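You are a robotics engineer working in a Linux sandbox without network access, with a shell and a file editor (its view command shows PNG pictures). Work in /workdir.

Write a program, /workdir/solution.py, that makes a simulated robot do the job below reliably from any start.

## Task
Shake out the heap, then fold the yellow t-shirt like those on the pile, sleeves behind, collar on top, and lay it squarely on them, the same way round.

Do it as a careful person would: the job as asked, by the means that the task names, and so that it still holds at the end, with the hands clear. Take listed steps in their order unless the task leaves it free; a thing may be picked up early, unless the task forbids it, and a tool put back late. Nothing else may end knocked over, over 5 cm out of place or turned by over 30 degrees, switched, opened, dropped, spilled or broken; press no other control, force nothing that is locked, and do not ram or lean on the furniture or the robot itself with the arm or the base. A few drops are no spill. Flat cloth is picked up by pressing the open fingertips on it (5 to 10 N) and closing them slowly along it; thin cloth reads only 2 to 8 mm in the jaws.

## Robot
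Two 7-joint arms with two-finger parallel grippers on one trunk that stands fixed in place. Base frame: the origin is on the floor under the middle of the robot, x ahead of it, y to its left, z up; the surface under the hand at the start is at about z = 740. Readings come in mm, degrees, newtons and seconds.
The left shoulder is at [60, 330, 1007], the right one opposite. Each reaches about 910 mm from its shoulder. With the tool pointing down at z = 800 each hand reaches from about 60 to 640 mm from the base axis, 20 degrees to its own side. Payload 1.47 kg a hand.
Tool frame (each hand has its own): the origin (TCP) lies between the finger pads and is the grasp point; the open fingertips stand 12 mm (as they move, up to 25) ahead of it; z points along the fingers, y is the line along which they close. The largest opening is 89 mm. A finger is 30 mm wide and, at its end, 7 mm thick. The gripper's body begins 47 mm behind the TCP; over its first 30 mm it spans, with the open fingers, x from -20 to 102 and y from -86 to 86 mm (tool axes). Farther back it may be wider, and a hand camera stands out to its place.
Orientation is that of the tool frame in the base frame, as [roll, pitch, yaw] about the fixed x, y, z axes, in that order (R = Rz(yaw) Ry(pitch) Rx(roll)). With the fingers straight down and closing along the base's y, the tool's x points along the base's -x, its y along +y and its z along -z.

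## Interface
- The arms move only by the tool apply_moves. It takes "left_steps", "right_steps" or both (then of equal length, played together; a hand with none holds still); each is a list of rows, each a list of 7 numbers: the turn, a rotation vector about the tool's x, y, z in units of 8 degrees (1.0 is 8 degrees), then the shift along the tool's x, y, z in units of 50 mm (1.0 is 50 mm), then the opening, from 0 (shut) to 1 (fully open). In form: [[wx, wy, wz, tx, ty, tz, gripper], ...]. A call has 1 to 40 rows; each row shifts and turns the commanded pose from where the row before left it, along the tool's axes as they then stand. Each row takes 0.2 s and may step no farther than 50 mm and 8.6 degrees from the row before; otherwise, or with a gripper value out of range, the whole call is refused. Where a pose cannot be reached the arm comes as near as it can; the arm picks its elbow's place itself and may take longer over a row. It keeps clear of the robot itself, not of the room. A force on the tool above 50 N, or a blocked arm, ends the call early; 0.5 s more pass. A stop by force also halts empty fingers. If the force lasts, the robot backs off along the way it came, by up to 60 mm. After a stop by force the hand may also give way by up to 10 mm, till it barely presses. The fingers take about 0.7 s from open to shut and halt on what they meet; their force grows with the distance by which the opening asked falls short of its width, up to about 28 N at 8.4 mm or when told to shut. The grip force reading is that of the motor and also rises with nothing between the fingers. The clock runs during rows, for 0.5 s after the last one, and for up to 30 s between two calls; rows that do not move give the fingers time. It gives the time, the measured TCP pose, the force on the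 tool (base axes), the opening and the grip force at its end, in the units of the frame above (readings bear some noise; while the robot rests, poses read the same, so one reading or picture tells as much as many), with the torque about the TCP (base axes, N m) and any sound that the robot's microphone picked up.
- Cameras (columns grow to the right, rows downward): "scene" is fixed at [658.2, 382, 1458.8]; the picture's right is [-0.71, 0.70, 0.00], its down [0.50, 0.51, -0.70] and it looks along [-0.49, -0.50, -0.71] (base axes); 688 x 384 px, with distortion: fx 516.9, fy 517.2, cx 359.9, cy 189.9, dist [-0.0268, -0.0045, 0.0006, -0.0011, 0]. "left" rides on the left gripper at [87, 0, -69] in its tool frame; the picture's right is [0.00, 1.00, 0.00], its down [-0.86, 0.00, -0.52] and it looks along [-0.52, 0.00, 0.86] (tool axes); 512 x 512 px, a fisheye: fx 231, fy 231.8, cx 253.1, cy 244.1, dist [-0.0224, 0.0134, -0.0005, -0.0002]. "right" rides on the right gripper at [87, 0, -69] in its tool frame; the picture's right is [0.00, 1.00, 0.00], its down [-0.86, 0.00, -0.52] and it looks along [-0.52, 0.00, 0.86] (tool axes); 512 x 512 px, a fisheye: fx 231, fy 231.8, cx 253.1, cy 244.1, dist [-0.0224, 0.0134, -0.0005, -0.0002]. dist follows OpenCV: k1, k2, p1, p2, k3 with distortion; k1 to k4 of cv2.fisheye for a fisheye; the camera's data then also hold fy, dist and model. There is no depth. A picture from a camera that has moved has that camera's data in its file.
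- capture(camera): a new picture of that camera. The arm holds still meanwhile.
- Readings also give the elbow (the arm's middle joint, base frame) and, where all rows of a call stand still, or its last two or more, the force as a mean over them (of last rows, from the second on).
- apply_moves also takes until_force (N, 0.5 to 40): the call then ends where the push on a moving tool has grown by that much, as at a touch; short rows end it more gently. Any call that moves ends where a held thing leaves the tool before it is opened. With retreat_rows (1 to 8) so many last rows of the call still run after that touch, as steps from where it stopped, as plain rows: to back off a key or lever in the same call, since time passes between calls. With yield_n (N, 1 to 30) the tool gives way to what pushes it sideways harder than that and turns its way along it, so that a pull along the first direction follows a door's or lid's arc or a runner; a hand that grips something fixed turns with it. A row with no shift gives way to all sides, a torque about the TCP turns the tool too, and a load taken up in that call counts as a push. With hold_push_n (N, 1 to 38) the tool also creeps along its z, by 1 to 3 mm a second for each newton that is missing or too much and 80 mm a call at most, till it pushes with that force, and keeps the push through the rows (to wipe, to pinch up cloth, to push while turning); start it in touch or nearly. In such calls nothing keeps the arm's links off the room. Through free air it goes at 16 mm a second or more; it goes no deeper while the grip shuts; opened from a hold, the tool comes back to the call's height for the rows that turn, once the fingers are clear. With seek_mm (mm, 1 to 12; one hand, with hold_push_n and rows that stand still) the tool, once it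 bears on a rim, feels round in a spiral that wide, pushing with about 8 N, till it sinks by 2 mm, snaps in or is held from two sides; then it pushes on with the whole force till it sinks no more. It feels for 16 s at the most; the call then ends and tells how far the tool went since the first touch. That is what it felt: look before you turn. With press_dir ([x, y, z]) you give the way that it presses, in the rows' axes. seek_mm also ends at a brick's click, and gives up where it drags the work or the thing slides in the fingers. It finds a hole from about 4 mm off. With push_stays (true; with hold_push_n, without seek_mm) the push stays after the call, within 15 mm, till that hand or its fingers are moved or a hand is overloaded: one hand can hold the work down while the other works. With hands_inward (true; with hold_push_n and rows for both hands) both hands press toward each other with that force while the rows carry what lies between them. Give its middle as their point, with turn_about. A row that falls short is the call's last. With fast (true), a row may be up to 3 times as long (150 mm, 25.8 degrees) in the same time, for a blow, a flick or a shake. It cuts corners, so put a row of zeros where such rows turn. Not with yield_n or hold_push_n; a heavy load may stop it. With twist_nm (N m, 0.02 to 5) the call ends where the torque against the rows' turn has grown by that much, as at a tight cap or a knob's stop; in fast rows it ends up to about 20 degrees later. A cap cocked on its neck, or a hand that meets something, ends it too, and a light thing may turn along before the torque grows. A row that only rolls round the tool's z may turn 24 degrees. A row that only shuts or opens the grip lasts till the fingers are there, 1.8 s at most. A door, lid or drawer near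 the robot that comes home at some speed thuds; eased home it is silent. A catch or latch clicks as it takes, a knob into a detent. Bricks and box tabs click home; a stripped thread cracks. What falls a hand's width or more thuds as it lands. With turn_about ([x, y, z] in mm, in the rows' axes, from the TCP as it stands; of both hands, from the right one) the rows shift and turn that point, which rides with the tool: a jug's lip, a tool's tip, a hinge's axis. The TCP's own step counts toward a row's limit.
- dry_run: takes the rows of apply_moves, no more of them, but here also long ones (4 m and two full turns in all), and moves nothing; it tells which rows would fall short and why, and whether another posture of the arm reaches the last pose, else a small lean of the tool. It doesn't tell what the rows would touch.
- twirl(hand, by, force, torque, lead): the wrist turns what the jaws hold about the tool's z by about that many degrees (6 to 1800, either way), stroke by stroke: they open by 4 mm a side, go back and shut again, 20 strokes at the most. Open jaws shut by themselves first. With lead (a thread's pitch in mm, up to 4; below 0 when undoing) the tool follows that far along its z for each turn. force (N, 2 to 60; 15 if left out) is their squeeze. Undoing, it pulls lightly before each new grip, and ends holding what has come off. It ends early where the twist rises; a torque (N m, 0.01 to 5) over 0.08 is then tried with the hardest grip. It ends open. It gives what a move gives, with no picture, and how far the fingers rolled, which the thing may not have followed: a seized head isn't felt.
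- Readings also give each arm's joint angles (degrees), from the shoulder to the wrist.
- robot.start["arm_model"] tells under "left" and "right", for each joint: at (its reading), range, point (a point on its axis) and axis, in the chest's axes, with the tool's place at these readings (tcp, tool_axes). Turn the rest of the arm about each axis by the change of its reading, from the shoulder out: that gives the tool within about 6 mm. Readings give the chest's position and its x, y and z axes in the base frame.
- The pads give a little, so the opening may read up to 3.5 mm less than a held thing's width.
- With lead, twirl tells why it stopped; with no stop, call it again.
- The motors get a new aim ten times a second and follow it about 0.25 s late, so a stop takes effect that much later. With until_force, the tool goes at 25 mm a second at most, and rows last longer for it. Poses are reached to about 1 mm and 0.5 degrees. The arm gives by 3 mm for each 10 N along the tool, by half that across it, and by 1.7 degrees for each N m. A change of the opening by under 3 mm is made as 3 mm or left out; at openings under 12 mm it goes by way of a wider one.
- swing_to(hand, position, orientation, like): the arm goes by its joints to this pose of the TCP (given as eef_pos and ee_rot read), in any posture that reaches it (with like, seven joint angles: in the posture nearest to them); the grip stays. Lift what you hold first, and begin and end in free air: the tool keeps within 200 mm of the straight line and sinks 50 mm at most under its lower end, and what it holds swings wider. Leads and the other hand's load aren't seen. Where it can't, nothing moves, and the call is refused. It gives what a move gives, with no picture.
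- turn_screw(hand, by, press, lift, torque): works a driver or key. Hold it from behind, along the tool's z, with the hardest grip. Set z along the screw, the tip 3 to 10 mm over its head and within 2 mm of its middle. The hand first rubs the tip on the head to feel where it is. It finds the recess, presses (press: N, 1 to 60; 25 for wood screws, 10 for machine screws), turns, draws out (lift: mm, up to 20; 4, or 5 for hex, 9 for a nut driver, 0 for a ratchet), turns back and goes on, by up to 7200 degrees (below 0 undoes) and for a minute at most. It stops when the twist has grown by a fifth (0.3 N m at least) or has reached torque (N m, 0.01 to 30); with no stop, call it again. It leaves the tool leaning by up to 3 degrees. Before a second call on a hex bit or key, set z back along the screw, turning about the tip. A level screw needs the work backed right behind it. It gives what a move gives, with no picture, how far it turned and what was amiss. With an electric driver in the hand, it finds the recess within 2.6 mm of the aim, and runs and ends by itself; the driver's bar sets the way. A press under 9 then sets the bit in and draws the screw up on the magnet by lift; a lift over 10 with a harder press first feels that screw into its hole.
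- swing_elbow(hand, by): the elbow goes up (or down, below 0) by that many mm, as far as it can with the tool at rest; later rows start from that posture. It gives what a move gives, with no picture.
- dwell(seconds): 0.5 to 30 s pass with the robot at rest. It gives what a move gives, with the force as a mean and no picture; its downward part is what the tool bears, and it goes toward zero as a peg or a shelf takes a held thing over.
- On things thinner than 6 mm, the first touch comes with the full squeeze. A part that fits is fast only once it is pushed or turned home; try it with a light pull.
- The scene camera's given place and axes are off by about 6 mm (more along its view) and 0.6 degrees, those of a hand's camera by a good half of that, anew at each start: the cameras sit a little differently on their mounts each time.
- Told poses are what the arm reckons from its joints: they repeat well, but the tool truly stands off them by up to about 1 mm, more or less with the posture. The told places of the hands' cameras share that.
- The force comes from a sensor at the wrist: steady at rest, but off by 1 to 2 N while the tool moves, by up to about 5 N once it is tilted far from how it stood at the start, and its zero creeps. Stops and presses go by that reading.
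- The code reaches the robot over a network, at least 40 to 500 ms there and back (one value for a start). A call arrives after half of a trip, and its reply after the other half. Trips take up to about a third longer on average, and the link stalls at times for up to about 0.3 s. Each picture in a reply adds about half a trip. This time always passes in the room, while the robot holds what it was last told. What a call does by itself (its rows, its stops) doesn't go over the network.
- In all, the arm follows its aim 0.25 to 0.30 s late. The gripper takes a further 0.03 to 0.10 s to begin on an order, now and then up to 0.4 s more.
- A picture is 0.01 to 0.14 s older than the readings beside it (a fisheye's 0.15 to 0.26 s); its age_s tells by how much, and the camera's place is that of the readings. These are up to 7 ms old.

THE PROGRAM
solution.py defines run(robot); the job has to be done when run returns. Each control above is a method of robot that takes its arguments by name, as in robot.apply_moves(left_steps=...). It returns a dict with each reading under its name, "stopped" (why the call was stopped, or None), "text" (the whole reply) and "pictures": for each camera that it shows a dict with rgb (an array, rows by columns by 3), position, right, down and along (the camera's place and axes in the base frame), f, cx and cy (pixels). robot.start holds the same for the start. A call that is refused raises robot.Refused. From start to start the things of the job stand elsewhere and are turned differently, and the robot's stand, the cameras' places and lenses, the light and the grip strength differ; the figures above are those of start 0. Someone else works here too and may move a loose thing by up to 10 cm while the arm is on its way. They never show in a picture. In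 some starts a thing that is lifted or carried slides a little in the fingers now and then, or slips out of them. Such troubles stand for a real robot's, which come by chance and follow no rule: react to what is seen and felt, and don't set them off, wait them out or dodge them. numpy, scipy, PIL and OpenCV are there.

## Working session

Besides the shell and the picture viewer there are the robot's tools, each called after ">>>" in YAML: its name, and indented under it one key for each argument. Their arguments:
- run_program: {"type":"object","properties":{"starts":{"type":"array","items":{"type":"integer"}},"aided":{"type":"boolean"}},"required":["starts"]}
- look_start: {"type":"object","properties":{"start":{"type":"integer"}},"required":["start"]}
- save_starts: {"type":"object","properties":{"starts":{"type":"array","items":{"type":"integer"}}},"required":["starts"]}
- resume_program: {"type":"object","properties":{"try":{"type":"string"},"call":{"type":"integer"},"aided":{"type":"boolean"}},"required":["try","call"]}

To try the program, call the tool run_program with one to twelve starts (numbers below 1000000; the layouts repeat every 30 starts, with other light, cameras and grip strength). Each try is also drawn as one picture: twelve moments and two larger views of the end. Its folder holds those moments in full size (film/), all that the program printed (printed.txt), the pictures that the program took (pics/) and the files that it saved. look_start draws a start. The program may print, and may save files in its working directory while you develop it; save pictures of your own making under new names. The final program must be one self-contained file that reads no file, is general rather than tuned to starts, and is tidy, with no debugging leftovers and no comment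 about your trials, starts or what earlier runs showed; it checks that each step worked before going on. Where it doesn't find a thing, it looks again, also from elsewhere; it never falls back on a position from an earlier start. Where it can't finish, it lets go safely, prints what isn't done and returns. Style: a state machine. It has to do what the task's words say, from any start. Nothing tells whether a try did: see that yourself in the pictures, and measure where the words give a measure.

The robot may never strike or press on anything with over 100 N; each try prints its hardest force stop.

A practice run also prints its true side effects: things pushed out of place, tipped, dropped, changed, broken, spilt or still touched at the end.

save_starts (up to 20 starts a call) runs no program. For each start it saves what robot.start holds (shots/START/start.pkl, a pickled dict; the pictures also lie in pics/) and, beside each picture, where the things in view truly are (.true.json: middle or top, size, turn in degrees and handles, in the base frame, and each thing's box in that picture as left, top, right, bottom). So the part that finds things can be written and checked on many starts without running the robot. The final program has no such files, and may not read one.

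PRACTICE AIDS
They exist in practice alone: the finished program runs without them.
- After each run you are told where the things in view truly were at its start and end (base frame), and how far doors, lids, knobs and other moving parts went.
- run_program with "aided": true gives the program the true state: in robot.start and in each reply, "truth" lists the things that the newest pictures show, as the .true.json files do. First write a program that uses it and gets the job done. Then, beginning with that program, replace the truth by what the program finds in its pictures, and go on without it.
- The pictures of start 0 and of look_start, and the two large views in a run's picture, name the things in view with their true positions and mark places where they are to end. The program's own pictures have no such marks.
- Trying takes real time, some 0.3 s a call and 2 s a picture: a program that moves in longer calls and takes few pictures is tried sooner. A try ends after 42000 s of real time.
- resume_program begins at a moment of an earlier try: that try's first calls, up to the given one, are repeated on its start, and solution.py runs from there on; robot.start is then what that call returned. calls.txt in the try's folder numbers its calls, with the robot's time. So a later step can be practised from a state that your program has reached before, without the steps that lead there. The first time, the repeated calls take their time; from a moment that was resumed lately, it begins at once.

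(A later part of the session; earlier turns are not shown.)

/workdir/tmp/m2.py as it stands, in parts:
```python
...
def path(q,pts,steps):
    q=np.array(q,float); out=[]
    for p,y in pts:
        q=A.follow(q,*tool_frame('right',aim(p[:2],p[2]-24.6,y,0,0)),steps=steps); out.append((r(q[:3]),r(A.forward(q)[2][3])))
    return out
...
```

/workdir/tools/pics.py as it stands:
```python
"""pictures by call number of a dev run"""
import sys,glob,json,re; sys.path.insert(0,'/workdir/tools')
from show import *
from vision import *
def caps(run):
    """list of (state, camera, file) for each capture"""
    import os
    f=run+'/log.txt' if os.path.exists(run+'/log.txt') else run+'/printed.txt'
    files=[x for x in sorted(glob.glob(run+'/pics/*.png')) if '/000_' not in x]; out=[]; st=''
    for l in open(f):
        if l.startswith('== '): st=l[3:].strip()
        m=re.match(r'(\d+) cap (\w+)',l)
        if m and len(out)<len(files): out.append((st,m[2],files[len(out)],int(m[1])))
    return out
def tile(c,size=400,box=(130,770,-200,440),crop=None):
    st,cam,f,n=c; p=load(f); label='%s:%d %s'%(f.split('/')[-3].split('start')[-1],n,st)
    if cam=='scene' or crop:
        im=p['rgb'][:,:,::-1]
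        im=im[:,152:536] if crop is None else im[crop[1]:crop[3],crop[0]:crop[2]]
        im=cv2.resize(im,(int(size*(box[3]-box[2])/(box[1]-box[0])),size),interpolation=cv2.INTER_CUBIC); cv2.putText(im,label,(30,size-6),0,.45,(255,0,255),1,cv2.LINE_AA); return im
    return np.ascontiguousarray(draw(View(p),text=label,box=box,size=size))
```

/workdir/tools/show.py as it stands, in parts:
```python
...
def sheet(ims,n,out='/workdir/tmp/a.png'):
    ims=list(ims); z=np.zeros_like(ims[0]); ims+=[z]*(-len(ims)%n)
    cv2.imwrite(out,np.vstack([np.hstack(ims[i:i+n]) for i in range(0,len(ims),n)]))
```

```bash
cd /workdir; cat src/job.py
```

```text
import numpy as np
from vision import *
from motion import *

FOLDED_LENGTH, FOLDED_WIDTH = 226.0, 190.0
HEM_X = 233.0
OPT = dict(trail=25, taut=3, opening=0.36, inset=15, landing=16, lean=30, apex=0.65, half_apex=0.55, half_landing=30,
           half_lean=0, press=5, stack='side', top=8, pile_trail=10, short=6)


def yaw_for(closing, preferred):
    """The yaw nearest the preferred one at which the fingers close along a line."""
    return preferred + (heading(closing) - preferred) % 180 - 90


def wrapped(degrees):
    return (degrees + 180) % 360 - 180


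def mirrored(point, line):
    """A point's mirror image in the line through two points."""
    normal = left_of(unit(line[1] - line[0]))
    return point - 2 * ((point - line[0]) @ normal) * normal


def in_reach(hand, point):
    return 190 < np.linalg.norm(point - SHOULDERS[hand][:2]) < 700 and point[0] > 200


def paired(points, leftward=90):
    """Shares two points out among the hands."""
    return dict(zip(HANDS, sorted(points, key=lambda point: -point @ toward(leftward))))


class Job:
    """The state machine. Each state is a method that returns the next state."""

    def __init__(self, robot):
        self.hands = Hands(robot)
        self.shirt = self.layout = self.pile = self.clearance = None
        self.things = np.zeros(View.SHAPE, bool)
        self.shakes = 0
        self.ahead = toward(0)

    def run(self):
        state = self.start
        while state:
            try:
                state = state()
            except Mishap as mishap:
                print(f'{state.__name__}: {mishap}')
                state = self.recover

    def start(self):
        for hand in ('right', 'left'):
            self.hands.settle(hand)
        self.pile = self.find_pile()
        return self.survey

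    def recover(self):
        """Lays down what is still held, in the middle of the free table."""
        hands = self.hands
        for hand in HANDS:
            hands.resync(hand)
        hands.move(leg(**{hand: aim(z=max(hands.height(hand), TABLE + 110)) for hand in HANDS}, speed=200))
        if hands.holding:
            idle = {hand: aim(np.multiply((400, 380), (1, sign)), 1150, YAWS[hand], 0)
                    for hand, sign in zip(HANDS, (1, -1)) if hand not in hands.holding}
            shift = np.array([380, 110]) - np.mean([hands.xy(hand) for hand in hands.holding], axis=0)
            hands.move(*[leg(**idle)] * bool(idle), leg(**{hand: aim(hands.xy(hand) + shift, TABLE + 70, lean=0)
                                                           for hand in hands.holding}, speed=300))
        self.let_go()
        return self.survey

    def let_go(self, away=(0, 0)):
        """Opens the fingers a little and slides them off the cloth."""
        hands = self.hands
        hands.move(leg(aim(grip=0.22), aim(grip=0.22)),
                   leg(**{hand: aim(hands.xy(hand) + away, hands.height(hand) + 14) for hand in HANDS}, speed=70))

    @staticmethod
    def rest(hand):
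        return aim(RESTS[hand][:2], RESTS[hand][2], YAWS[hand], 0, PINCH_OPENING)

    def withdraw(self):
        """Takes the empty hands up and back to their rests."""
        hands = self.hands
        up = {hand: aim(hands.xy(hand) + 0.12 * (RESTS[hand][:2] - hands.xy(hand)), max(hands.height(hand), TABLE + 130))
              for hand in HANDS}
        rising = [leg(**up, speed=300)] if min(map(hands.height, HANDS)) < TABLE + 129 else []
        home = leg(self.rest('left'), self.rest('right'), speed=600)
        if np.any(hands.margin(hands.plan([*rising, home])) < (5, 0, 4)):
            hands.move(*rising, leg(left=aim(hands.xy('left') + (0, 100), 1100), right=aim()))
        else:
            hands.move(*rising, home)
        for hand in ('right', 'left'):
            hands.settle(hand)

    def look(self):
        """Finds the shirt, and notes where other things stand."""
        self.withdraw()
        view = View(self.hands.picture('left'))
        self.shirt = view.shirt()
        open_to_view = view.seen & (self.shirt.distance.values > 14)
        self.things = np.where(open_to_view, view.things(open_to_view), self.things)
        self.clearance = Field(self.things, view.ORIGIN, view.CELL)
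        return self.shirt

    def find_pile(self):
        green = View(self.hands.picture('right'), PILE_TOP - 12).green()
        return Stack(green)

    def lane(self):
        """The line, ahead of the robot, along which the shirt is laid."""
        pile_edge = max(self.pile.world(end * 115, 110)[1] for end in (1, -1))
        return np.clip(pile_edge + 235, 75, 100)

    def grip(self, edge, inward, yaw, inset=15, opening=PINCH_OPENING):
        """A grip on an edge, clear of other things: the inner finger stays and the outer one gathers the edge to it."""
        outer = (45 * opening + 7) * -inward + np.array([-15, 0, 15])[:, None] * left_of(inward)
        spots = [edge + depth * inward for depth in range(inset, inset + 60, 3)]
        spot = next((spot for spot in spots if self.clearance(spot + outer).min() > 8), None)
        if spot is None:
            raise Mishap('no room for the fingers')
        return Grip(spot, yaw_for(inward, yaw), 40 * opening * inward)

    def survey(self):
        """Looks at the shirt and picks the step that suits how it lies."""
        layout = self.layout = Layout.fit(self.look())
        if not (self.shakes and layout.shows_hem()):
            return self.shake_out
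        if layout.down[0] > -0.9 or min(layout.match(side, ARMPIT, HEM, 14) for side in (1, -1)) < 0.7:
            return self.spread
        return self.turn_round if layout.shows_front() else self.fold_sides

    def shake(self, depth):
        """Legs that shake what the hands hold, twice."""
        hands = self.hands
        strokes = [leg(**{hand: aim(z=hands.height(hand) - down) for hand in hands.holding}, speed=720)
                   for down in (depth, depth, 0, 0)]
        return strokes * 2

    def stretch(self, longest):
        """Parts the hands till the cloth between them is taut. Gives the span for a slight pull."""
        hands = self.hands
        between = hands.xy('left') - hands.xy('right')
        more = max(longest - np.linalg.norm(between), 10) / 2 * unit(between)
        hands.move(leg(aim(hands.xy('left') + more), aim(hands.xy('right') - more), 25), until_force=2.5)
        return np.linalg.norm(hands.xy('left') - hands.xy('right')) - 10

    def far_corners(self):
        """The sleeves' tips if one of them can be told, else the two points that lie farthest apart."""
        layout, shirt = self.layout, self.shirt
        if layout.score > 400 and any(min(layout.match(side, SHOULDER, SLEEVE), layout.match(side, SLEEVE, CUFF)) > 0.6
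                                      for side in (1, -1)):
            tips = [shirt.sharpest_corner(lambda point: np.linalg.norm(point - layout.world(SLEEVE * (side, 1))) < 75)
                    for side in (1, -1)]
            if not any(tip is None for tip in tips):
                return tips
        apart = np.linalg.norm(shirt.edge[:, None] - shirt.edge, axis=2)
        return shirt.edge[list(np.unravel_index(apart.argmax(), apart.shape))]

    def shake_out(self):
        """Takes the shirt by two far corners, shakes it between them and draws it onto the table."""
        hands, shirt = self.hands, self.shirt
        self.shakes += 1
        tips = paired(self.far_corners())
        turn = wrapped(90 - heading(tips['left'] - tips['right']))
        hands.pinch({hand: self.grip(tips[hand], shirt.inward(tips[hand]), YAWS[hand] - turn, 13) for hand in HANDS})
        middle = self.lane()

        def pair(x, z, span, speed):
            return leg(aim((x, middle + span / 2), z, 180, 0), aim((x, middle - span / 2), z, -180, 0), speed)

        span = np.linalg.norm(hands.xy('left') - hands.xy('right'))
        hands.move(leg(aim(z=885), aim(z=885), 300), pair(480, 1135, span, 350), pair(480, 1135, max(span, 330), 200))
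        hands.move(*self.shake(70))
        span = self.stretch(490)
        hands.move(pair(480, 1135, span, 100), *self.shake(85), pair(600, 1075, span, 250), pair(580, 1015, span, 200),
                   pair(335, 812, span, 225), pair(280, 800, span - 70, 200))
        self.let_go()
        return self.survey

    def hang_by_hem(self, leftward, direction):
        """Takes both corners of the hem. Gives a function for legs that hold it taut, along the given direction."""
        hands, layout, shirt = self.hands, self.layout, self.shirt
        edges = paired([shirt.rim(shirt.rim(layout.world((side * HEM[0], HEM[1] - 25)), side * layout.across)
                                  - 18 * side * layout.across + 25 * layout.down, layout.down) for side in (1, -1)],
                       leftward)
        turn = wrapped(direction - heading(edges['left'] - edges['right']))
        hands.pinch({hand: self.grip(edges[hand], -layout.down, 0.9 * YAWS[hand] - turn / 2) for hand in HANDS})
        between = hands.xy('left') - hands.xy('right')
        middle, span = hands.xy('right') + between / 2, np.linalg.norm(between) + OPT['taut']
        yaws = {hand: hands.yaw(hand) for hand in HANDS}

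        def held(xy, lift, speed, share=1):
            half = span / 2 * toward(heading(between) + share * turn)
            return leg(**{hand: aim(xy + sign * half, TABLE + lift, yaws[hand] + share * turn, 0)
                          for hand, sign in zip(HANDS, (1, -1))}, speed=speed)

        top = np.array([440.0, 100.0])
        hands.move(held(middle - 40 * layout.down, 130, 250, 0),
                   *[held(middle + share * (top - middle), 300 + 190 * share, 350, share) for share in (0.25, 0.5, 0.75, 1)])
        return held

    def spread(self, leftward=90):
        """Hangs the shirt from its hem, shakes it and draws it onto the table with the collar away from the robot."""
        held = self.hang_by_hem(leftward, 90)
        self.snapshot()
        end = np.array([HEM_X + 30, self.lane()])
        hang, trail = HEM[1] - 22, OPT['trail']
        self.hands.move(*self.shake(70), held(end + (hang + trail + 25, 0), hang + 40, 250),
                        held(end + (hang + trail, 0), hang, 130), held(end + (70, 0), 65, 210), held(end, 12, 120))
        self.let_go((-30, 0))
        return self.survey

    def turn_round(self):
        """Lays the hem down crosswise and takes it with the other hands, so that the front comes to lie underneath."""
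        held = self.hang_by_hem(90, 0)
        end = self.lane() - 130
        self.hands.move(held((420, end + 185), 430, 250), held((415, end + 175), 230, 250), held((410, end + 55), 70, 210),
                        held((410, end), 14, 140))
        self.let_go((0, -25))
        self.layout = Layout.fit(self.look())
        return self.spread(180) if self.layout.shows_hem() else self.shake_out

    def snapshot(self):
        pass

    def fold_over(self, line, landing, apex, lean):
        """Carries the held edge over a crease, lays it down on the other side and slides the fingers off it."""
        hands = self.hands
        starts = {hand: hands.xy(hand) for hand in HANDS}
        ways = {hand: mirrored(starts[hand], line) - starts[hand] for hand in HANDS}
        onward = unit(ways['left'])
        short = OPT['short'] + 0.4 * (landing - 6)
        path = []
        for share, rise in ((0.15, 0.5), (0.5, 1), (0.8, 0.5), (1, 0)):
            path.append(leg(**{hand: aim(starts[hand] + share * (ways[hand] - short * onward),
                                         TABLE + share * landing + rise * apex * np.linalg.norm(ways[hand]) / 2,
                                         lean=-share * lean * onward) for hand in HANDS}, speed=160 if rise else 110))
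        hands.move(*path)
        self.snapshot()
        self.let_go(35 * onward)

    def fold_side(self, side, creases):
        """Folds one side in, along a crease that lies so far from the middle at the shoulder and at the hem."""
        layout, shirt = self.layout, self.shirt
        outward = side * layout.across
        uv = layout.local(shirt.edge) * (side, 1)
        upper = uv[(uv[:, 1] > 60) & (uv[:, 1] < 190)]
        sleeve = layout.world(upper[np.argmax(upper @ (1, -0.15))] * (side, 1) + (0, 6))
        hem = shirt.rim(layout.world((side * (HEM[0] - 30), HEM[1])), layout.down) - 17 * layout.down + 30 * outward
        far, near = HANDS if outward[1] > 0 else HANDS[::-1]
        self.hands.pinch({hand: self.grip(shirt.rim(point, outward), -outward, YAWS[hand], OPT['inset'], OPT['opening'])
                          for hand, point in ((far, sleeve), (near, hem))}, opening=OPT['opening'])
        self.fold_over(layout.world(np.c_[side * creases, [SHOULDER[1], HEM[1]]]), OPT['landing'], OPT['apex'], OPT['lean'])
        self.layout = Layout(self.look(), layout.origin, layout.pose[2])
        return self.layout.side_fold(side)

    def fold_sides(self):
        """Folds both sides onto the back, so that the strip gets the pile's width."""
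        half = np.full(2, FOLDED_WIDTH / 2)
        first, bow = self.fold_side(1, half)
        self.fold_side(-1, half + 0.6 * (half - first))
        return self.fold_in_half

    def fold_in_half(self):
        """Brings the hem over onto the shoulders."""
        shirt = self.shirt
        strip = Stack(shirt, -self.layout.down)
        ahead = self.ahead = strip.ahead
        off = max(strip.width / 2 - 22, 66)
        self.hands.pinch({hand: self.grip(shirt.rim(strip.world(-strip.length / 2, side * (off + 7)), -ahead),
                                          toward(heading(ahead) - 25 * side), side * 250, 17)
                          for hand, side in zip(HANDS, (1, -1))}, TABLE + 4)
        top = strip.local(shirt.edge)[:, 0].max()
        line = np.array([strip.world(top - FOLDED_LENGTH + 4, left) for left in (90, -90)])
        self.fold_over(line, OPT['half_landing'], OPT['half_apex'], OPT['half_lean'])
        return self.stack if OPT['stack'] in ('one', 'flank') else self.swivel

    def swivel(self):
        """Turns the folded shirt round under the fingertips, so that its fold lies away from the robot."""
        hands = self.hands
        bundle = Stack(self.look(), self.ahead)
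        turn = (180 - heading(bundle.ahead)) % 360
        yaw = 90 + heading(bundle.ahead)
        hands.touch_down({'left': aim(bundle.centre, 0, yaw, 0, 0.9)}, TABLE + 14)
        hands.move(leg(left=aim(), rows=4), leg(left=aim((410, 80), yaw=yaw + turn), rows=24), hold_push_n=OPT['press'])
        self.ahead = toward(180)
        return self.stack

    def stack(self):
        """Lifts the folded shirt by its fold and draws it onto the pile, collar on top."""
        hands, how = self.hands, OPT['stack']
        bundle = Stack(self.look(), self.ahead)
        pile = self.pile = self.find_pile()
        half = np.array([bundle.length, bundle.width]) / 2
        inward, hang = np.array([1.0, 0]), bundle.length - 14
        spots = {hand: np.array([17 - half[0], side * (half[1] - 15)]) for hand, side in zip(HANDS, (-1, 1))}
        yaws = dict(side=(180, -180), diag=(225, -225), perp=(90, -270), one=(0, -90), flank=(5, -175))[how]
        if how == 'one':
            spots = {'right': np.array([16 - half[0], 0])}
        if how == 'flank':
            inward, hang = np.array([0, 1.0]), bundle.width - 14
            spots = {'left': np.array([18 - half[0], 15 - half[1]]), 'right': np.array([half[0] - 58, 15 - half[1]])}
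        source = bundle.world(*inward) - bundle.centre
        target = pile.world(*inward * (1, -1)) - pile.centre
        turn = wrapped(heading(-target) - heading(source))
        if how == 'one':
            turn = turn % 360 - 360
        skew = wrapped(heading(bundle.ahead) - heading(self.ahead))
        yaws = dict(zip(HANDS, np.add(yaws, skew)))
        others = [leg(left=aim((370, 400)))] if how == 'one' else []
        hands.pinch({hand: Grip(bundle.world(*spots[hand]), yaws[hand], np.zeros(2)) for hand in spots}, TABLE + 10, others)
        goals = {hand: pile.world(*spots[hand] * (1, -1)) for hand in spots}
        starts = {hand: hands.xy(hand) for hand in spots}
        middle, goal = (np.mean(list(points.values()), axis=0) for points in (starts, goals))
        lean = np.clip((-385 - pile.world(-100, -80)[1]) * 0.3, 0, 24)
        leans = {'right': -lean * left_of(pile.ahead), 'left': -(lean + 20 * (how == 'perp')) * left_of(pile.ahead)}

        def held(centre, z, speed, share=1):
            spin = np.array([toward(share * turn), left_of(toward(share * turn))])
            return leg(**{hand: aim(centre + (starts[hand] - middle) @ spin, z, yaws[hand] + share * turn,
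                                    share * leans[hand]) for hand in spots}, speed=speed)

        start, above = middle + 0.6 * hang * source, goal + (hang + OPT['pile_trail'] + 10) * target
        if how == 'flank':
            above = goal + 0.8 * hang * target
        hands.move(held(middle + 0.35 * hang * source, TABLE + 0.7 * hang, 200, 0),
                   *[held(start + share * (above - start), PILE_TOP + hang + 30, 220, share) for share in np.linspace(0, 1, 7)])
        self.snapshot()
        hands.move(held(above - 10 * target, PILE_TOP + hang, 100), held(goal + 55 * target, PILE_TOP + 60, 140),
                   held(goal, PILE_TOP + OPT['top'], 80))
        self.let_go(-12 * target)
        return self.inspect

    def inspect(self):
        self.withdraw()
        return None


def run(robot):
    Job(robot).run()
```

```bash
cd /workdir; cat src/motion.py src/dev.py
```

```text
from collections import namedtuple
import numpy as np
from scipy.spatial.transform import Rotation
from vision import *

HANDS = ('left', 'right')
SHOULDERS = {'left': np.array([60.0, 330, 1007]), 'right': np.array([60.0, -330, 1007])}
RESTS = {'left': (390, 110, 1135), 'right': (420, -200, 1100)}
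POSTURES = {'left': (33, -19, 0, 106, 0, 93, 33), 'right': (1, -18, 15, 109, 5, 89, 15)}
YAWS = {'left': 180, 'right': -180}
WALL = -515.0
FINGERTIP = 24.6
PINCH_OPENING = 0.36
EMPTY_GAP = 1.2
ROW_TIME = 0.2

Grip = namedtuple('Grip', 'xy yaw shift')


class Mishap(Exception):
    """A step did not work, so the shirt has to be looked at afresh."""


def aim(xy=None, z=None, yaw=None, lean=None, grip=None):
    """A hand's pose: fingertip place, yaw, lean of the fingers (a level vector, degrees) and opening.

    What is left out stays as it is."""
    parts = [(xy, 2), (z, 1), (yaw, 1), (lean, 2), (grip, 1)]
    return np.concatenate([np.full(size, np.nan if part is None else part, float) for part, size in parts])


def leg(left=None, right=None, speed=500, rows=1):
    """A straight stretch of a path, in at least so many rows and at so many mm a second at most."""
    return {'left': left, 'right': right, 'speed': speed, 'rows': rows}


def tool_frame(hand, pose):
    """TCP and tool axes for a pose. The fingers lean as far as it takes to keep the arm
    from being stretched out or folded up, and its elbow from swinging out behind."""
    reach = pose[:3] - SHOULDERS[hand]
    outward = unit(reach[:2])
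    leans = pose[4:6] + np.array(sorted(np.arange(-70, 80, 0.5), key=abs))[:, None] * outward
    tilts = Rotation.from_rotvec(np.c_[leans[:, 1], -leans[:, 0], np.zeros(len(leans))], degrees=True)
    fingers = tilts.apply([0, 0, -1])
    knuckle = reach - (247 + FINGERTIP) * fingers
    crosswise = knuckle - np.sum(knuckle * fingers, axis=1, keepdims=True) * fingers
    wrist = knuckle - 76 * crosswise / np.maximum(np.linalg.norm(crosswise, axis=1, keepdims=True), 1)
    span = np.linalg.norm(wrist, axis=1)
    forearm = np.linalg.norm(wrist - np.r_[-85 * outward, 285], axis=1)
    excess = np.abs(span - np.clip(span, 172, 625)) + np.maximum(351 - forearm, 0)
    axes = (tilts[int(np.argmin(excess))] * Rotation.from_euler('z', pose[3], degrees=True)).as_matrix() * (-1, 1, -1)
    return pose[:3] - FINGERTIP * axes[:, 2], axes


class Arm:
    """Kinematics of one arm, and its bulk as a set of balls."""
    HAND_BALLS = np.array([(0, 0, 5, 20), (0, 25, -35, 24), (0, -25, -35, 24), (0, 22, -85, 38), (0, -22, -85, 38),
                           (0, 18, -130, 40), (0, -18, -130, 40), (0, 0, -185, 45), (0, 0, -247, 48),
                           (87, 0, -72, 26), (50, 0, -95, 20)], float)

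    def __init__(self, model, chest):
        self.zero, self.limits = np.array(model['at']), np.array(model['range'])
        self.points, self.tcp = np.array(model['point']) + chest, np.array(model['tcp']) + chest
        self.axes = np.array([unit(axis) for axis in model['axis']])
        self.tool = Rotation.from_matrix(np.array(model['tool_axes']).T).as_matrix()

    def forward(self, angles):
        turns = Rotation.from_rotvec(self.axes * (angles - self.zero)[:, None], degrees=True).as_matrix()
        turn, shift, points, axes = np.eye(3), np.zeros(3), [], []
        for point, axis, joint in zip(self.points, self.axes, turns):
            points.append(turn @ point + shift)
            axes.append(turn @ axis)
            shift = shift + turn @ (point - joint @ point)
            turn = turn @ joint
        return turn @ self.tcp + shift, turn @ self.tool, np.array(points), np.array(axes)

    def follow(self, angles, tcp, tool):
        """The joint angles after moving the tool straight to a pose by the least joint motion."""
        angles = np.array(angles, float)
        steps = 1 + int(np.linalg.norm(tcp - self.forward(angles)[0]) / 12)
        for remaining in [*range(steps, 0, -1), 1]:
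            at, turned, points, axes = self.forward(angles)
            rates = np.vstack([np.cross(axes, at - points).T / 1000, axes.T])
            error = np.r_[(tcp - at) / 1000, Rotation.from_matrix(tool @ turned.T).as_rotvec()] / remaining
            angles += np.degrees(rates.T @ np.linalg.solve(rates @ rates.T + 1e-4 * np.eye(6), error))
        return angles

    def twisted(self, angles, twist):
        """The posture for the same tool pose in which the upper arm is twisted by so much."""
        tcp, tool = self.forward(angles)[:2]
        angles = np.array(angles, float)
        for _ in range(60):
            angles[2] += np.clip(twist - angles[2], -8, 8)
            angles = self.follow(angles, tcp, tool)
            if abs(twist - angles[2]) < 1:
                break
        return angles

    def balls(self, angles):
        tcp, tool, points, axes = self.forward(angles)
        hand = np.c_[tcp + self.HAND_BALLS[:, :3] @ tool.T, self.HAND_BALLS[:, 3]]
        back = axes[4] * np.sign(axes[4] @ (points[3] - points[4]))
        forearm = np.c_[points[4] + np.arange(0, 350, 55)[:, None] * back, np.full(7, 50)]
        return np.vstack([hand, forearm, np.r_[points[3], 75]])


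class Hands:
    """Moves both hands along paths, keeping track of their poses and of what they hold."""

    def __init__(self, robot):
        self.robot, self.reading = robot, robot.start
        chest = np.array(robot.start.get('chest position', (0, 0, 1007)))
        self.arms = {hand: Arm(robot.start['arm_model'][hand], chest) for hand in HANDS}
        self.poses = {hand: aim(0, 0, YAWS[hand], 0, 1) for hand in HANDS}
        self.frames, self.holding = {}, set()
        for hand in HANDS:
            self.resync(hand)

    def xy(self, hand):
        return self.poses[hand][:2].copy()

    def height(self, hand):
        return self.poses[hand][2]

    def yaw(self, hand):
        return self.poses[hand][3]

    def gap(self, hand):
        return self.reading[hand + '_finger_gap']

    def joints(self, hand):
        return np.array(self.reading[hand + '_joint angles'], float)

    def measured(self, hand):
        axes = Rotation.from_euler('xyz', self.reading[hand + '_ee_rot'], degrees=True).as_matrix()
        return np.array(self.reading[hand + '_eef_pos'], float), axes

    def resync(self, hand):
        """Takes the hand's pose from the readings."""
        tcp, axes = self.frames[hand] = self.measured(hand)
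        lean = unit(axes[:2, 2]) * np.degrees(np.arccos(np.clip(-axes[2, 2], -1, 1)))
        upright = Rotation.from_rotvec([-lean[1], lean[0], 0], degrees=True).as_matrix() @ axes
        yaw = self.yaw(hand) + (heading(-upright[:, 0]) - self.yaw(hand) + 180) % 360 - 180
        self.poses[hand][:6] = np.r_[tcp + FINGERTIP * axes[:, 2], yaw, lean]

    def swing(self, hand, pose, like):
        tcp, axes = tool_frame(hand, pose)
        self.reading = self.robot.swing_to(hand=hand, position=tcp.tolist(), like=like.tolist(),
                                           orientation=Rotation.from_matrix(axes).as_euler('xyz', True).tolist())
        self.poses[hand] = pose
        self.resync(hand)

    def settle(self, hand):
        """Swings an empty hand to its rest and to the rest's posture, from which the elbow drifts with use."""
        pose = aim(RESTS[hand][:2], RESTS[hand][2], YAWS[hand], 0, self.poses[hand][6])
        like = self.arms[hand].follow(POSTURES[hand], *tool_frame(hand, pose))
        if np.abs(like - self.joints(hand)).max() > 10 or np.linalg.norm(pose[:3] - self.poses[hand][:3]) > 10:
            self.swing(hand, pose, like)

    def plan(self, legs):
        """Splits legs into rows: for each moving hand, a list of poses with their tool frames."""
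        movers = [hand for hand in HANDS if any(stretch[hand] is not None for stretch in legs)]
        path = {hand: [(self.poses[hand], *self.frames[hand])] for hand in movers}
        for stretch in legs:
            starts = {hand: path[hand][-1][0] for hand in movers}
            shifts = {hand: np.zeros(7) if stretch[hand] is None else np.nan_to_num(stretch[hand] - starts[hand])
                      for hand in movers}
            longest = max(np.linalg.norm(shift[:3]) for shift in shifts.values())
            rows = max(stretch['rows'], int(np.ceil(longest / (stretch['speed'] * ROW_TIME) - 0.01)))
            for rows in range(rows, rows + 30):
                added = {hand: [(pose, *tool_frame(hand, pose)) for pose in
                                starts[hand] + np.arange(1, rows + 1)[:, None] / rows * shifts[hand]]
                         for hand in movers}
                steps = np.vstack([self.steps(path[hand][-1:] + added[hand]) for hand in movers])
                if self.size(steps) < 2.9 and all(abs(shift[3]) < 24 * rows for shift in shifts.values()):
                    break
            for hand in movers:
                path[hand] += added[hand]
        return path

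    @staticmethod
    def steps(path):
        return np.array([np.r_[Rotation.from_matrix(axes.T @ turned).as_rotvec(degrees=True) / 8,
                               axes.T @ (to - at) / 50, np.clip(pose[6], 0, 1)]
                         for (_, at, axes), (pose, to, turned) in zip(path, path[1:])])

    @staticmethod
    def size(steps):
        """The longest row, as a multiple of what a plain row may be."""
        return max(np.linalg.norm(steps[:, :3], axis=1).max() / 1.07, np.linalg.norm(steps[:, 3:6], axis=1).max())

    def margin(self, path):
        """The least room along a path, between the arms, to the wall and to the joints' limits."""
        angles, least = {hand: self.joints(hand) for hand in HANDS}, []
        for row in range(1, len(next(iter(path.values())))):
            for hand in path:
                angles[hand] = self.arms[hand].follow(angles[hand], *path[hand][row][1:])
            left, right = (self.arms[hand].balls(angles[hand]) for hand in HANDS)
            apart = np.linalg.norm(left[:, None, :3] - right[:, :3], axis=2) - left[:, None, 3] - right[:, 3]
            wall = min(np.min(right[:, 1] - right[:, 3]), right[-1, 1] - 100) - WALL
            joints = min(np.min((angles[hand] - self.arms[hand].limits.T) * [[1], [-1]]) for hand in path)
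            least.append((apart.min(), wall, joints))
        return np.min(least, axis=0)

    def move(self, *legs, **options):
        """Runs a path. Raises a Mishap if it is unsafe or ends early, or if the cloth slips out."""
        path = self.plan(legs)
        if self.margin(path).min() < 0:
            raise Mishap('the arms have no room for a move')
        steps = {hand: self.steps(path[hand]) for hand in path}
        count = len(next(iter(steps.values())))
        for first in range(0, count, 40):
            rows = {hand + '_steps': steps[hand][first:first + 40] for hand in steps}
            fast = {'fast': True} if self.size(np.vstack(list(rows.values()))) > 0.999 else {}
            self.reading = self.robot.apply_moves(**{k: v.tolist() for k, v in rows.items()}, **fast, **options)
            strayed = False
            for hand in path:
                pose, *self.frames[hand] = path[hand][min(first + 40, count)]
                self.poses[hand] = pose.copy()
                if options or np.linalg.norm(self.measured(hand)[0] - self.frames[hand][0]) > 12:
                    strayed = not options
                    self.resync(hand)
            self.holding -= {hand for hand in path if self.poses[hand][6] > 0.05}
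            slipped = {hand for hand in self.holding if self.gap(hand) < EMPTY_GAP}
            self.holding -= slipped
            if slipped:
                raise Mishap('the cloth slipped out of a hand')
            if strayed:
                raise Mishap('a move ended early')

    def touch_down(self, poses, floor, others=()):
        """Brings the fingertips to just over a height, by way of the other legs given."""
        def at(height):
            return {hand: np.r_[pose[:2], floor + height, pose[3:]] for hand, pose in poses.items()}

        self.move(*others, leg(**at(75)), leg(**at(6), speed=200))

    def pinch(self, grips, floor=TABLE, others=(), opening=PINCH_OPENING):
        """Presses the fingertips on the cloth and closes them along it, each hand shifting as its grip says."""
        self.touch_down({hand: aim(grip.xy, 0, grip.yaw, 0, opening) for hand, grip in grips.items()}, floor, others)
        closed = {hand: aim(grip.xy + grip.shift, grip=0) for hand, grip in grips.items()}
        self.move(leg(**{hand: aim() for hand in grips}, rows=3), leg(**closed, rows=5), hold_push_n=7)
        self.holding |= {hand for hand in grips if self.gap(hand) >= EMPTY_GAP}
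        if not self.holding.issuperset(grips):
            raise Mishap('a pinch took no cloth')

    def picture(self, hand):
        return self.robot.capture(camera=hand)['pictures'][hand]
import os, sys, time, traceback, functools
sys.path.insert(0,'/workdir/src')
import numpy as np
import job, motion, vision
from job import *
LOG=[None]
def log(*a):
    if LOG[0] is None: print(*a)
    else: print(*a,file=LOG[0],flush=True)
def r(a,n=0): return np.round(np.asarray(a,float),n).astype(int if n==0 else float).tolist()
class Stop(Exception): pass
class Spy:
    def __init__(s,robot,limit): s.r=robot; s.start=robot.start; s.Refused=robot.Refused; s.n=0; s.limit=limit; s.note=''
    def __getattr__(s,name):
        def f(**kw):
            l=getattr(s.r,name)(**kw); s.n+=1; s.last=l
            if name=='capture':
                log(s.n,'cap',kw['camera'])
                for t in l.get('truth') or []:
                    if isinstance(t,dict) and t.get('name','').startswith('yellow') and 'own_corners' in t:
                        log('     T',r(t['own_corners']+[t['neck']]),t['lies_open'],t['top_z'])
            else:
                n=len(kw.get('left_steps') or kw.get('right_steps') or [])
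                log(s.n,name[:2]+str(n),'t=%.1f'%l['clock'],'|'.join('%s%s F%s g%.1f'%(h[0],r(l[h+'_eef_pos']),r(l[h+'_wrist_force']),l[h+'_finger_gap']) for h in HANDS).replace(', ',','),s.note,(l['stopped'] or '')[:50],'REACH' if 'out of reach' in l['text'] else ''); s.note=''
            if l.get('clock',0)>s.limit: raise Stop()
            return l
        return f
class DevJob(Job):
    def __init__(s,robot):
        super().__init__(robot); s.spy=robot; s.states=[]
        m=s.hands.margin
        def margin(path):
            v=m(path); robot.note='m'+str(r(v)).replace(', ',',')
            if (v-(12,12,5)).min()<0:
                H=s.hands; q={h:H.joints(h) for h in HANDS}; best=(1e9,); jb=(1e9,); wb=(1e9,)
                for i in range(1,len(next(iter(path.values())))):
                    for h in path:
                        q[h]=H.arms[h].follow(q[h],*path[h][i][1:]); jb=min(jb,(np.min((q[h]-H.arms[h].limits.T)*[[1],[-1]]),i,h,r(q[h])))
                    L,R=(H.arms[h].balls(q[h]) for h in HANDS); d=np.linalg.norm(L[:,None,:3]-R[:,:3],axis=2)-L[:,None,3]-R[:,3]
                    a,b=np.unravel_index(d.argmin(),d.shape); best=min(best,(d.min(),i,int(a),int(b),r(L[a]),r(R[b])))
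                    wb=min(wb,(min(np.min(R[:,1]-R[:,3]),R[-1,1]-100),i,int(np.argmin(R[:,1]-R[:,3])),r(R[-1,:3]),r(q['right'])))
                log('   MARGIN',r(v),best[1:] if v[0]<12 else '',wb[1:] if v[1]<12 else '',jb[1:] if v[2]<5 else '')
            return v+OPT.get('lax',(15,0,0))
        s.hands.margin=margin
    def snapshot(s):
        if OPT.get('snap',1): s.spy.capture(camera='scene')
    def run(s,state='start'):
        state=getattr(s,state); fails=0
        while state:
            log('==',state.__name__); s.states.append(''.join(w[0] for w in state.__name__.split('_')) if '_' in state.__name__ else state.__name__[:3])
            try: state=state()
            except Mishap as e:
                log('MISHAP',e); state=s.recover; fails+=1
                if fails>OPT.get('fails',2): return
    def survey(s):
        nxt=super().survey(); s.fitlog(); return nxt
    def fitlog(s):
        L=s.layout
        log('   fit',round(L.score),'area',round(s.shirt.area/100),r(L.pose),'front',L.shows_front(),'hem',L.shows_hem(),[[r(10*L.match(sd,a,b,11)) for a,b in((NECK,SLEEVE),(SLEEVE,CUFF),(ARMPIT,HEM),(HEM,HEM*(0,1)))] for sd in(1,-1)],'folds',[(r(f[0]),r(f[1])) if f else None for f in (L.side_fold(1),L.side_fold(-1))])
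    def fold_side(s,side,creases):
        log('   crease',side,r(creases)); v=super().fold_side(side,creases); s.fitlog(); return v
    def look(s):
        R=super().look(); B=Stack(R,s.ahead); log('   box',r(B.centre),r(heading(B.ahead)),r([B.length,B.width]),'fill',r(100*R.area/B.length/B.width)); return R
    def inspect(s):
        s.withdraw()
        y=View(s.hands.picture('right'),PILE_TOP+10).shirt(); B=Stack(y,s.pile.ahead)
        t=('RESULT off',r(s.pile.local(B.centre)),'turn',r(heading(B.ahead)-heading(s.pile.ahead)),'size',r([B.length,B.width]),'pile',r([s.pile.length,s.pile.width]))
        log('  ',*t); s.states.append(' '.join(map(str,t)))
        s.spy.capture(camera='scene')
def go(robot,cls=DevJob,limit=220,state='start',file=False,**opt):
    if file: LOG[0]=open('log.txt','w')
    OPT.update(opt); log(OPT); J=cls(Spy(robot,limit))
    try: J.run(state)
    except Stop: J.states.append('TIME')
    except Exception: log(traceback.format_exc()); J.states.append(traceback.format_exc()[-200:])
    print(*[x for x in J.states if x!='sur'])
```

```bash
cd /workdir; cat src/vision.py
```

```text
import cv2
import numpy as np
from scipy import ndimage

TABLE = 740.0
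PILE_TOP = TABLE + 42

# Outline of the flat shirt: u runs across it, v from the collar down to the hem.
NECK, SHOULDER, SLEEVE, CUFF, ARMPIT, HEM = np.array(
    [(51, 0), (133, 45), (255, 112), (204, 193), (164, 183), (161, 420)], float)
HALF_OUTLINE = np.array([(0, 20), (28, 15), NECK, SHOULDER, SLEEVE, CUFF, ARMPIT, HEM])
OUTLINE = np.vstack([HALF_OUTLINE, HALF_OUTLINE[:0:-1] * (-1, 1)])
NECKLINE = np.array([61.0, 75.0])


def unit(v):
    v = np.asarray(v, float)
    return v / max(np.linalg.norm(v), 1e-9)


def heading(v):
    return np.degrees(np.arctan2(v[1], v[0]))


def toward(degrees):
    return np.array([np.cos(np.radians(degrees)), np.sin(np.radians(degrees))])


def left_of(v):
    return np.array([-v[1], v[0]])


def along(polygon, spacing):
    """Evenly spaced points round a closed polygon."""
    ring = np.vstack([polygon, polygon[:1]])
    run = np.r_[0, np.cumsum(np.linalg.norm(np.diff(ring, axis=0), axis=1))]
    at = np.arange(0, run[-1], spacing)
    return np.stack([np.interp(at, run, ring[:, k]) for k in (0, 1)], 1)


def sample(grid, index):
    values = ndimage.map_coordinates(grid, index.reshape(-1, 2).T, order=1, mode='nearest')
    return values.reshape(index.shape[:-1])


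class Field:
    """Signed distance in mm to the edge of a region, negative inside it."""

    def __init__(self, mask, origin, cell):
        inside = ndimage.distance_transform_edt(mask)
        outside = ndimage.distance_transform_edt(~mask)
        self.values = np.where(mask, 0.5 - inside, outside - 0.5) * cell
        self.origin, self.cell = np.asarray(origin, float), cell

    def __call__(self, points):
        return sample(self.values, (np.asarray(points, float) - self.origin) / self.cell)


def outline_field():
    origin = np.array([-420, -200])
    mask = np.zeros((840, 840), np.uint8)
    cv2.fillPoly(mask, [np.round(OUTLINE - origin)[:, ::-1].astype(np.int32)], 1)
    return Field(mask > 0, origin, 1.0)


class View:
    """A hand camera's picture, redrawn as a map of a level plane and balanced on the table's colour."""
    ORIGIN = np.array([110.0, -560.0])
    CELL = 2.0
    SHAPE = (350, 530)

    def __init__(self, picture, height=TABLE + 2):
        self.xy = np.moveaxis(np.indices(self.SHAPE), 0, -1) * self.CELL + self.ORIGIN
        rays = np.dstack([self.xy, np.full(self.SHAPE, height)]) - picture['position']
        x, y, z = (rays @ np.asarray(picture[k]) for k in ('right', 'down', 'along'))
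        radius = np.hypot(x, y) + 1e-9
        angle = np.arctan2(radius, z)
        bent = angle * np.polyval(np.r_[picture['dist'][3::-1], 1], angle ** 2)
        column = (picture['cx'] + picture['f'] * bent * x / radius).astype(np.float32)
        row = (picture['cy'] + picture['fy'] * bent * y / radius).astype(np.float32)
        rgb = cv2.GaussianBlur(np.asarray(picture['rgb'], np.float32), (0, 0), 0.6)
        rgb = cv2.remap(rgb, column, row, cv2.INTER_LINEAR)
        self.seen = (angle < 1.1) & (self.xy[..., 0] > 130)
        table = rgb[self.seen & (self.xy[..., 0] > 200) & (self.xy[..., 1] > -490) & (self.xy[..., 1] < 350)]
        low, high = np.percentile(table[:, 2], [65, 92])
        self.rgb = rgb / np.median(table[(table[:, 2] >= low) & (table[:, 2] <= high)], axis=0)

    def region(self, mask, least):
        """The largest patch of the mask, if it covers so many square mm."""
        mask = ndimage.binary_opening(mask & self.seen, iterations=2)
        mask = ndimage.binary_closing(mask, iterations=2)
        labels, count = ndimage.label(mask)
        if not count:
            return None
        mask = ndimage.binary_fill_holes(labels == 1 + np.argmax(np.bincount(labels.ravel())[1:]))
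        return Region(self, mask) if mask.sum() * self.CELL ** 2 >= least else None

    def shirt(self):
        r, g, b = np.moveaxis(self.rgb, -1, 0)
        yellow = (np.minimum(r, g) - b) / (np.maximum(r, g) + 0.03)
        return self.region((yellow > 0.29) & (g < r) & (b < 0.52 * r), 8000)

    def things(self, within):
        """Where something other than the bare table shows, in a part of the view."""
        light, dark = self.rgb.max(-1), self.rgb.min(-1)
        labels = ndimage.label(ndimage.binary_opening(within & ((dark < 0.72 * light) | (light < 0.66)), iterations=4))[0]
        return (labels > 0) & (np.bincount(labels.ravel())[labels] * self.CELL ** 2 > 3000)

    def green(self):
        r, g, b = np.moveaxis(self.rgb, -1, 0)
        return self.region((g > 1.2 * r) & (g > 1.15 * b) & (g > 0.12), 20000)


class Region:
    """A patch of a view."""

    def __init__(self, view, mask):
        self.view, self.mask = view, mask
        self.points = view.xy[mask]
        self.area = len(self.points) * view.CELL ** 2
        self.centre = self.points.mean(0)
        self.distance = Field(mask, view.ORIGIN, view.CELL)
        ring = max(cv2.findContours(mask.astype(np.uint8), cv2.RETR_EXTERNAL, cv2.CHAIN_APPROX_NONE)[0], key=len)
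        self.edge = along(ring[:, 0, ::-1] * view.CELL + view.ORIGIN, 4)

    def near(self, point, radius):
        return self.points[np.linalg.norm(self.points - point, axis=1) < radius]

    def sharpest_corner(self, allowed):
        """The allowed point of the edge that has the least cloth round it."""
        points = [point for point in self.edge if allowed(point)]
        cloth = [sum(len(self.near(point, radius)) / radius ** 2 for radius in (16, 32)) for point in points]
        return points[int(np.argmin(cloth))] if points else None

    def inward(self, tip):
        return unit(self.near(tip, 40).mean(0) - tip)

    def rim(self, point, outward, reach=40):
        """Where a line through a point near the edge leaves the patch."""
        points = point + np.arange(reach, -reach, -1)[:, None] * outward
        inside = self.distance(points) < 0
        return points[np.argmax(inside)] if inside.any() else point

    def corner(self, point, outward, radius=35):
        """The tip near a point that stands out farthest."""
        near = self.near(point, radius)
        if len(near) < 10:
            return None
        lead = near @ outward
        return near[lead > lead.max() - 2].mean(0)


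class Layout:
    """The flat shirt's outline, fitted to a patch of which a part may be folded away."""
    FIELD = outline_field()
    SAMPLES = along(OUTLINE, 5)

    def __init__(self, region, origin, angle):
        self.region = region
        self.place(np.r_[origin, angle])
        for scale in (14, 9, 6, 4):
            for _ in range(4):
                self.refine(scale)
        gaps = self.FIELD(self.local(region.edge))
        self.score = self.merit(gaps, 5).sum() * 4
        self.gaps = region.distance(self.world(self.SAMPLES))

    @staticmethod
    def merit(gaps, scale):
        return np.exp(-0.5 * (gaps / scale) ** 2) - np.clip((gaps - 2 * scale) / 15, 0, 2)

    @classmethod
    def fit(cls, region):
        cell, found = 6.0, []
        edge = np.zeros((130, 130), np.float32)
        corner = region.centre - 65 * cell
        np.add.at(edge, tuple(np.clip(np.round((region.edge - corner) / cell).astype(int), 0, 129).T), 1)
        grid = (np.moveaxis(np.indices((131, 131)), 0, -1) - 65) * cell
        middle = np.array([0, HEM[1] / 2])
        for angle in range(0, 360, 5):
            axes = np.array([toward(angle), left_of(toward(angle))])
            kernel = cls.merit(cls.FIELD(grid @ axes.T + middle), 8).astype(np.float32)
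            score = cv2.filter2D(edge, -1, kernel, borderType=cv2.BORDER_CONSTANT)[35:95, 35:95]
            best = np.array(np.unravel_index(score.argmax(), score.shape)) + 35
            found.append((score.max(), corner + best * cell - middle @ axes, angle))
        found.sort(key=lambda f: -f[0])
        return max((cls(region, origin, angle) for _, origin, angle in found[:8]), key=lambda f: f.score)

    def place(self, pose):
        self.pose, self.origin = pose, pose[:2]
        self.across = toward(pose[2])
        self.down = left_of(self.across)

    def world(self, uv):
        return self.origin + np.asarray(uv, float) @ np.array([self.across, self.down])

    def local(self, xy):
        return (np.asarray(xy, float) - self.origin) @ np.array([self.across, self.down]).T

    def refine(self, scale):
        uv = self.local(self.region.edge)
        gap = self.FIELD(uv)
        slope = np.stack([self.FIELD(uv + d) - self.FIELD(uv - d) for d in 2 * np.eye(2)], 1) / 4
        normal = slope @ np.array([self.across, self.down])
        arm = self.region.edge - self.origin
        rate = np.c_[normal, np.radians(arm[:, 0] * normal[:, 1] - arm[:, 1] * normal[:, 0])]
        weighted = rate.T / (1 + (gap / scale) ** 2) ** 2
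        self.place(self.pose + np.linalg.solve(weighted @ rate + 0.5 * np.eye(3), weighted @ gap))

    def match(self, side, start, end, tolerance=9):
        """The share of the outline between two of its corners, on one side, that the patch follows."""
        points = (start + np.linspace(0.04, 0.96, 24)[:, None] * (end - start)) * (side, 1)
        return np.mean(np.abs(self.region.distance(self.world(points))) < tolerance)

    def shows_hem(self):
        """Whether the hem lies straight and open, with both its corners."""
        return all(min(self.match(side, HEM, HEM * (0, 1), 12), self.match(side, HEM, HEM - (0, 110), 14)) > 0.7
                   for side in (1, -1))

    def shows_front(self):
        """Whether the star or the front's deep neckline is in sight."""
        view = self.region.view
        rgb = view.rgb[self.region.mask & (self.region.distance.values < -12)]
        star = np.sum(rgb[:, 2] > 0.9 * rgb[:, 0]) * view.CELL ** 2 > 200
        return star or max(self.neckline(side) for side in (1, -1)) > 0.008

    def neckline(self, side):
        """How much darker the cloth is along one half of the front's neckline than beside it."""
        view = self.region.view
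        light = np.log(view.rgb[..., :2].sum(-1) + 0.02)
        angles = np.radians(np.linspace(-5, 65, 24))
        normals = np.c_[side * np.sin(angles), np.cos(angles)]
        arcs = normals * NECKLINE + np.moveaxis(np.mgrid[-10:11:2, -8:15:2], 0, -1).reshape(-1, 1, 2)
        inner, seam, outer = (sample(light, (self.world(arcs + off * normals) - view.ORIGIN) / view.CELL)
                              for off in (-5, 0, 5))
        return np.percentile(np.minimum(inner, outer) - seam, 30, axis=1).max()

    def side_fold(self, side):
        """How far from the shirt's middle the patch ends on one side, at the shoulder and at the hem."""
        uv = self.local(self.region.edge) * (side, 1)
        uv = uv[(uv[:, 0] > 0) & (uv[:, 1] > 70) & (uv[:, 1] < HEM[1] - 40)]
        if len(uv) < 20:
            return None
        line = np.polyfit(uv[:, 1], uv[:, 0], 1)
        return np.polyval(line, [SHOULDER[1], HEM[1]]), np.abs(np.polyval(line, uv[:, 1]) - uv[:, 0]).max()

    def tips(self, side):
        """The tips of one side's sleeve and hem corner, as the patch shows them."""
        outward = side * self.across
        return (self.region.corner(self.world(SLEEVE * (side, 1)), outward - 0.25 * self.down),
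                self.region.corner(self.world(HEM * (side, 1)), outward + self.down))


class Stack:
    """The rectangle round a folded garment; 'ahead' points to its collar."""

    def __init__(self, region, ahead=None):
        centre, size, angle = cv2.minAreaRect(region.points.astype(np.float32))
        axis = toward(angle if size[0] > size[1] else angle + 90)
        if ahead is not None:
            axis = max((toward(angle + 90 * k) for k in range(4)), key=lambda a: a @ ahead)
        self.region, self.centre, self.ahead = region, np.array(centre), axis
        self.square_up()
        if ahead is None and self.notch(-1) > self.notch(1):
            self.ahead = -self.ahead

    def local(self, xy):
        return (xy - self.centre) @ np.array([self.ahead, left_of(self.ahead)]).T

    def world(self, ahead, left):
        return self.centre + ahead * self.ahead + left * left_of(self.ahead)

    def square_up(self):
        """Takes the turn from the two long sides and the size from the patch's extent."""
        edge = self.local(self.region.edge)
        sides = [edge[(np.abs(edge[:, 0]) < 70) & (edge[:, 1] * s > 0)] for s in (1, -1)]
        if min(map(len, sides)) > 10:
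            slope = np.mean([np.polyfit(side[:, 0], side[:, 1], 1)[0] for side in sides])
            self.ahead = unit(self.ahead + slope * left_of(self.ahead))
        low, high = np.percentile(self.local(self.region.edge), [3, 97], axis=0)
        self.centre = self.world(*(low + high) / 2)
        self.length, self.width = high - low + View.CELL

    def notch(self, end):
        """How much deeper the middle of one end lies than its flanks."""
        depth = [self.region.distance(self.world(end * (self.length / 2 + 5), left)) for left in (-55, 0, 55)]
        return depth[1] - (depth[0] + depth[2]) / 2
```

```bash
cd /workdir; cat tools/show.py; cat > tools/ov.py <<'E'
import sys; sys.path.insert(0,'/workdir/tools')
from pics import *
b=sys.argv[1]; ns=eval(sys.argv[2]); N=int(sys.argv[3]) if len(sys.argv)>3 else 8; first=int(sys.argv[4]) if len(sys.argv)>4 else 1
ims=[]; S=2000//N
for n in ns:
    C=[c for c in caps(f'/workdir/runs/{b}_start{n}') if c[1]=='left'][first:]
    row=[cv2.resize(tile(c,S,box=(150,730,-180,400)),(S,S)) for c in C[:N]]
    row+= [np.zeros((S,S,3),'u1')]*(N-len(row)); ims+=row
sheet(ims,N,'/workdir/tmp/%s.png'%(sys.argv[5] if len(sys.argv)>5 else 'a'))
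E
python tools/ov.py 013 "(32,47,38,44,41,36)" 9 1 a; python tools/ov.py 013 "(31,33,34,37,48,55)" 7 0 b
```

```text
import sys; sys.path.insert(0,'/workdir/src'); sys.path.insert(0,'/workdir/tools')
import numpy as np, cv2, json
def load(f):
    p=json.load(open(f[:-4]+'.json')); p['rgb']=cv2.imread(f)[:,:,::-1].copy(); return p
def draw(view,polys=(),pts=(),text='',box=(130,770,-200,440),size=480):
    im=np.clip(view.rgb*200,0,255).astype('u1')*view.seen[...,None]
    k=size/(box[1]-box[0]); W=int((box[3]-box[2])*k)
    def px(p): p=np.asarray(p,float); return np.stack([(box[3]-p[...,1])*k,(box[1]-p[...,0])*k],-1)
    c,r=np.meshgrid(np.arange(W),np.arange(size))
    X=box[1]-r/k; Y=box[3]-c/k
    im=cv2.remap(im,((Y-view.ORIGIN[1])/view.CELL).astype('f4'),((X-view.ORIGIN[0])/view.CELL).astype('f4'),cv2.INTER_CUBIC)
    for x in range(200,800,100):
        r=int((box[1]-x)*k)
        if 0<=r<size: im[r,::8]=(0,255,255); cv2.putText(im,str(x),(2,r-2),0,.35,(0,255,255),1)
    for y in range(-500,500,100):
        c=int((box[3]-y)*k)
        if 0<=c<W: im[::8,c]=(0,255,255); cv2.putText(im,str(y),(c+2,10),0,.35,(0,255,255),1)
    for p,col in polys: cv2.polylines(im,[np.round(px(p)*8).astype('i4')],True,col,1,cv2.LINE_AA,3)
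    for p,col in pts: cv2.circle(im,tuple(np.round(px(p)).astype(int).tolist()),3,col,-1)
    for i,t in enumerate(text.split('\n')[::-1]): cv2.putText(im,t,(30,size-6-14*i),0,.45,(255,0,255),1,cv2.LINE_AA)
    return im[:,:,::-1]
def sheet(ims,n,out='/workdir/tmp/a.png'):
    ims=list(ims); z=np.zeros_like(ims[0]); ims+=[z]*(-len(ims)%n)
    cv2.imwrite(out,np.vstack([np.hstack(ims[i:i+n]) for i in range(0,len(ims),n)]))
```

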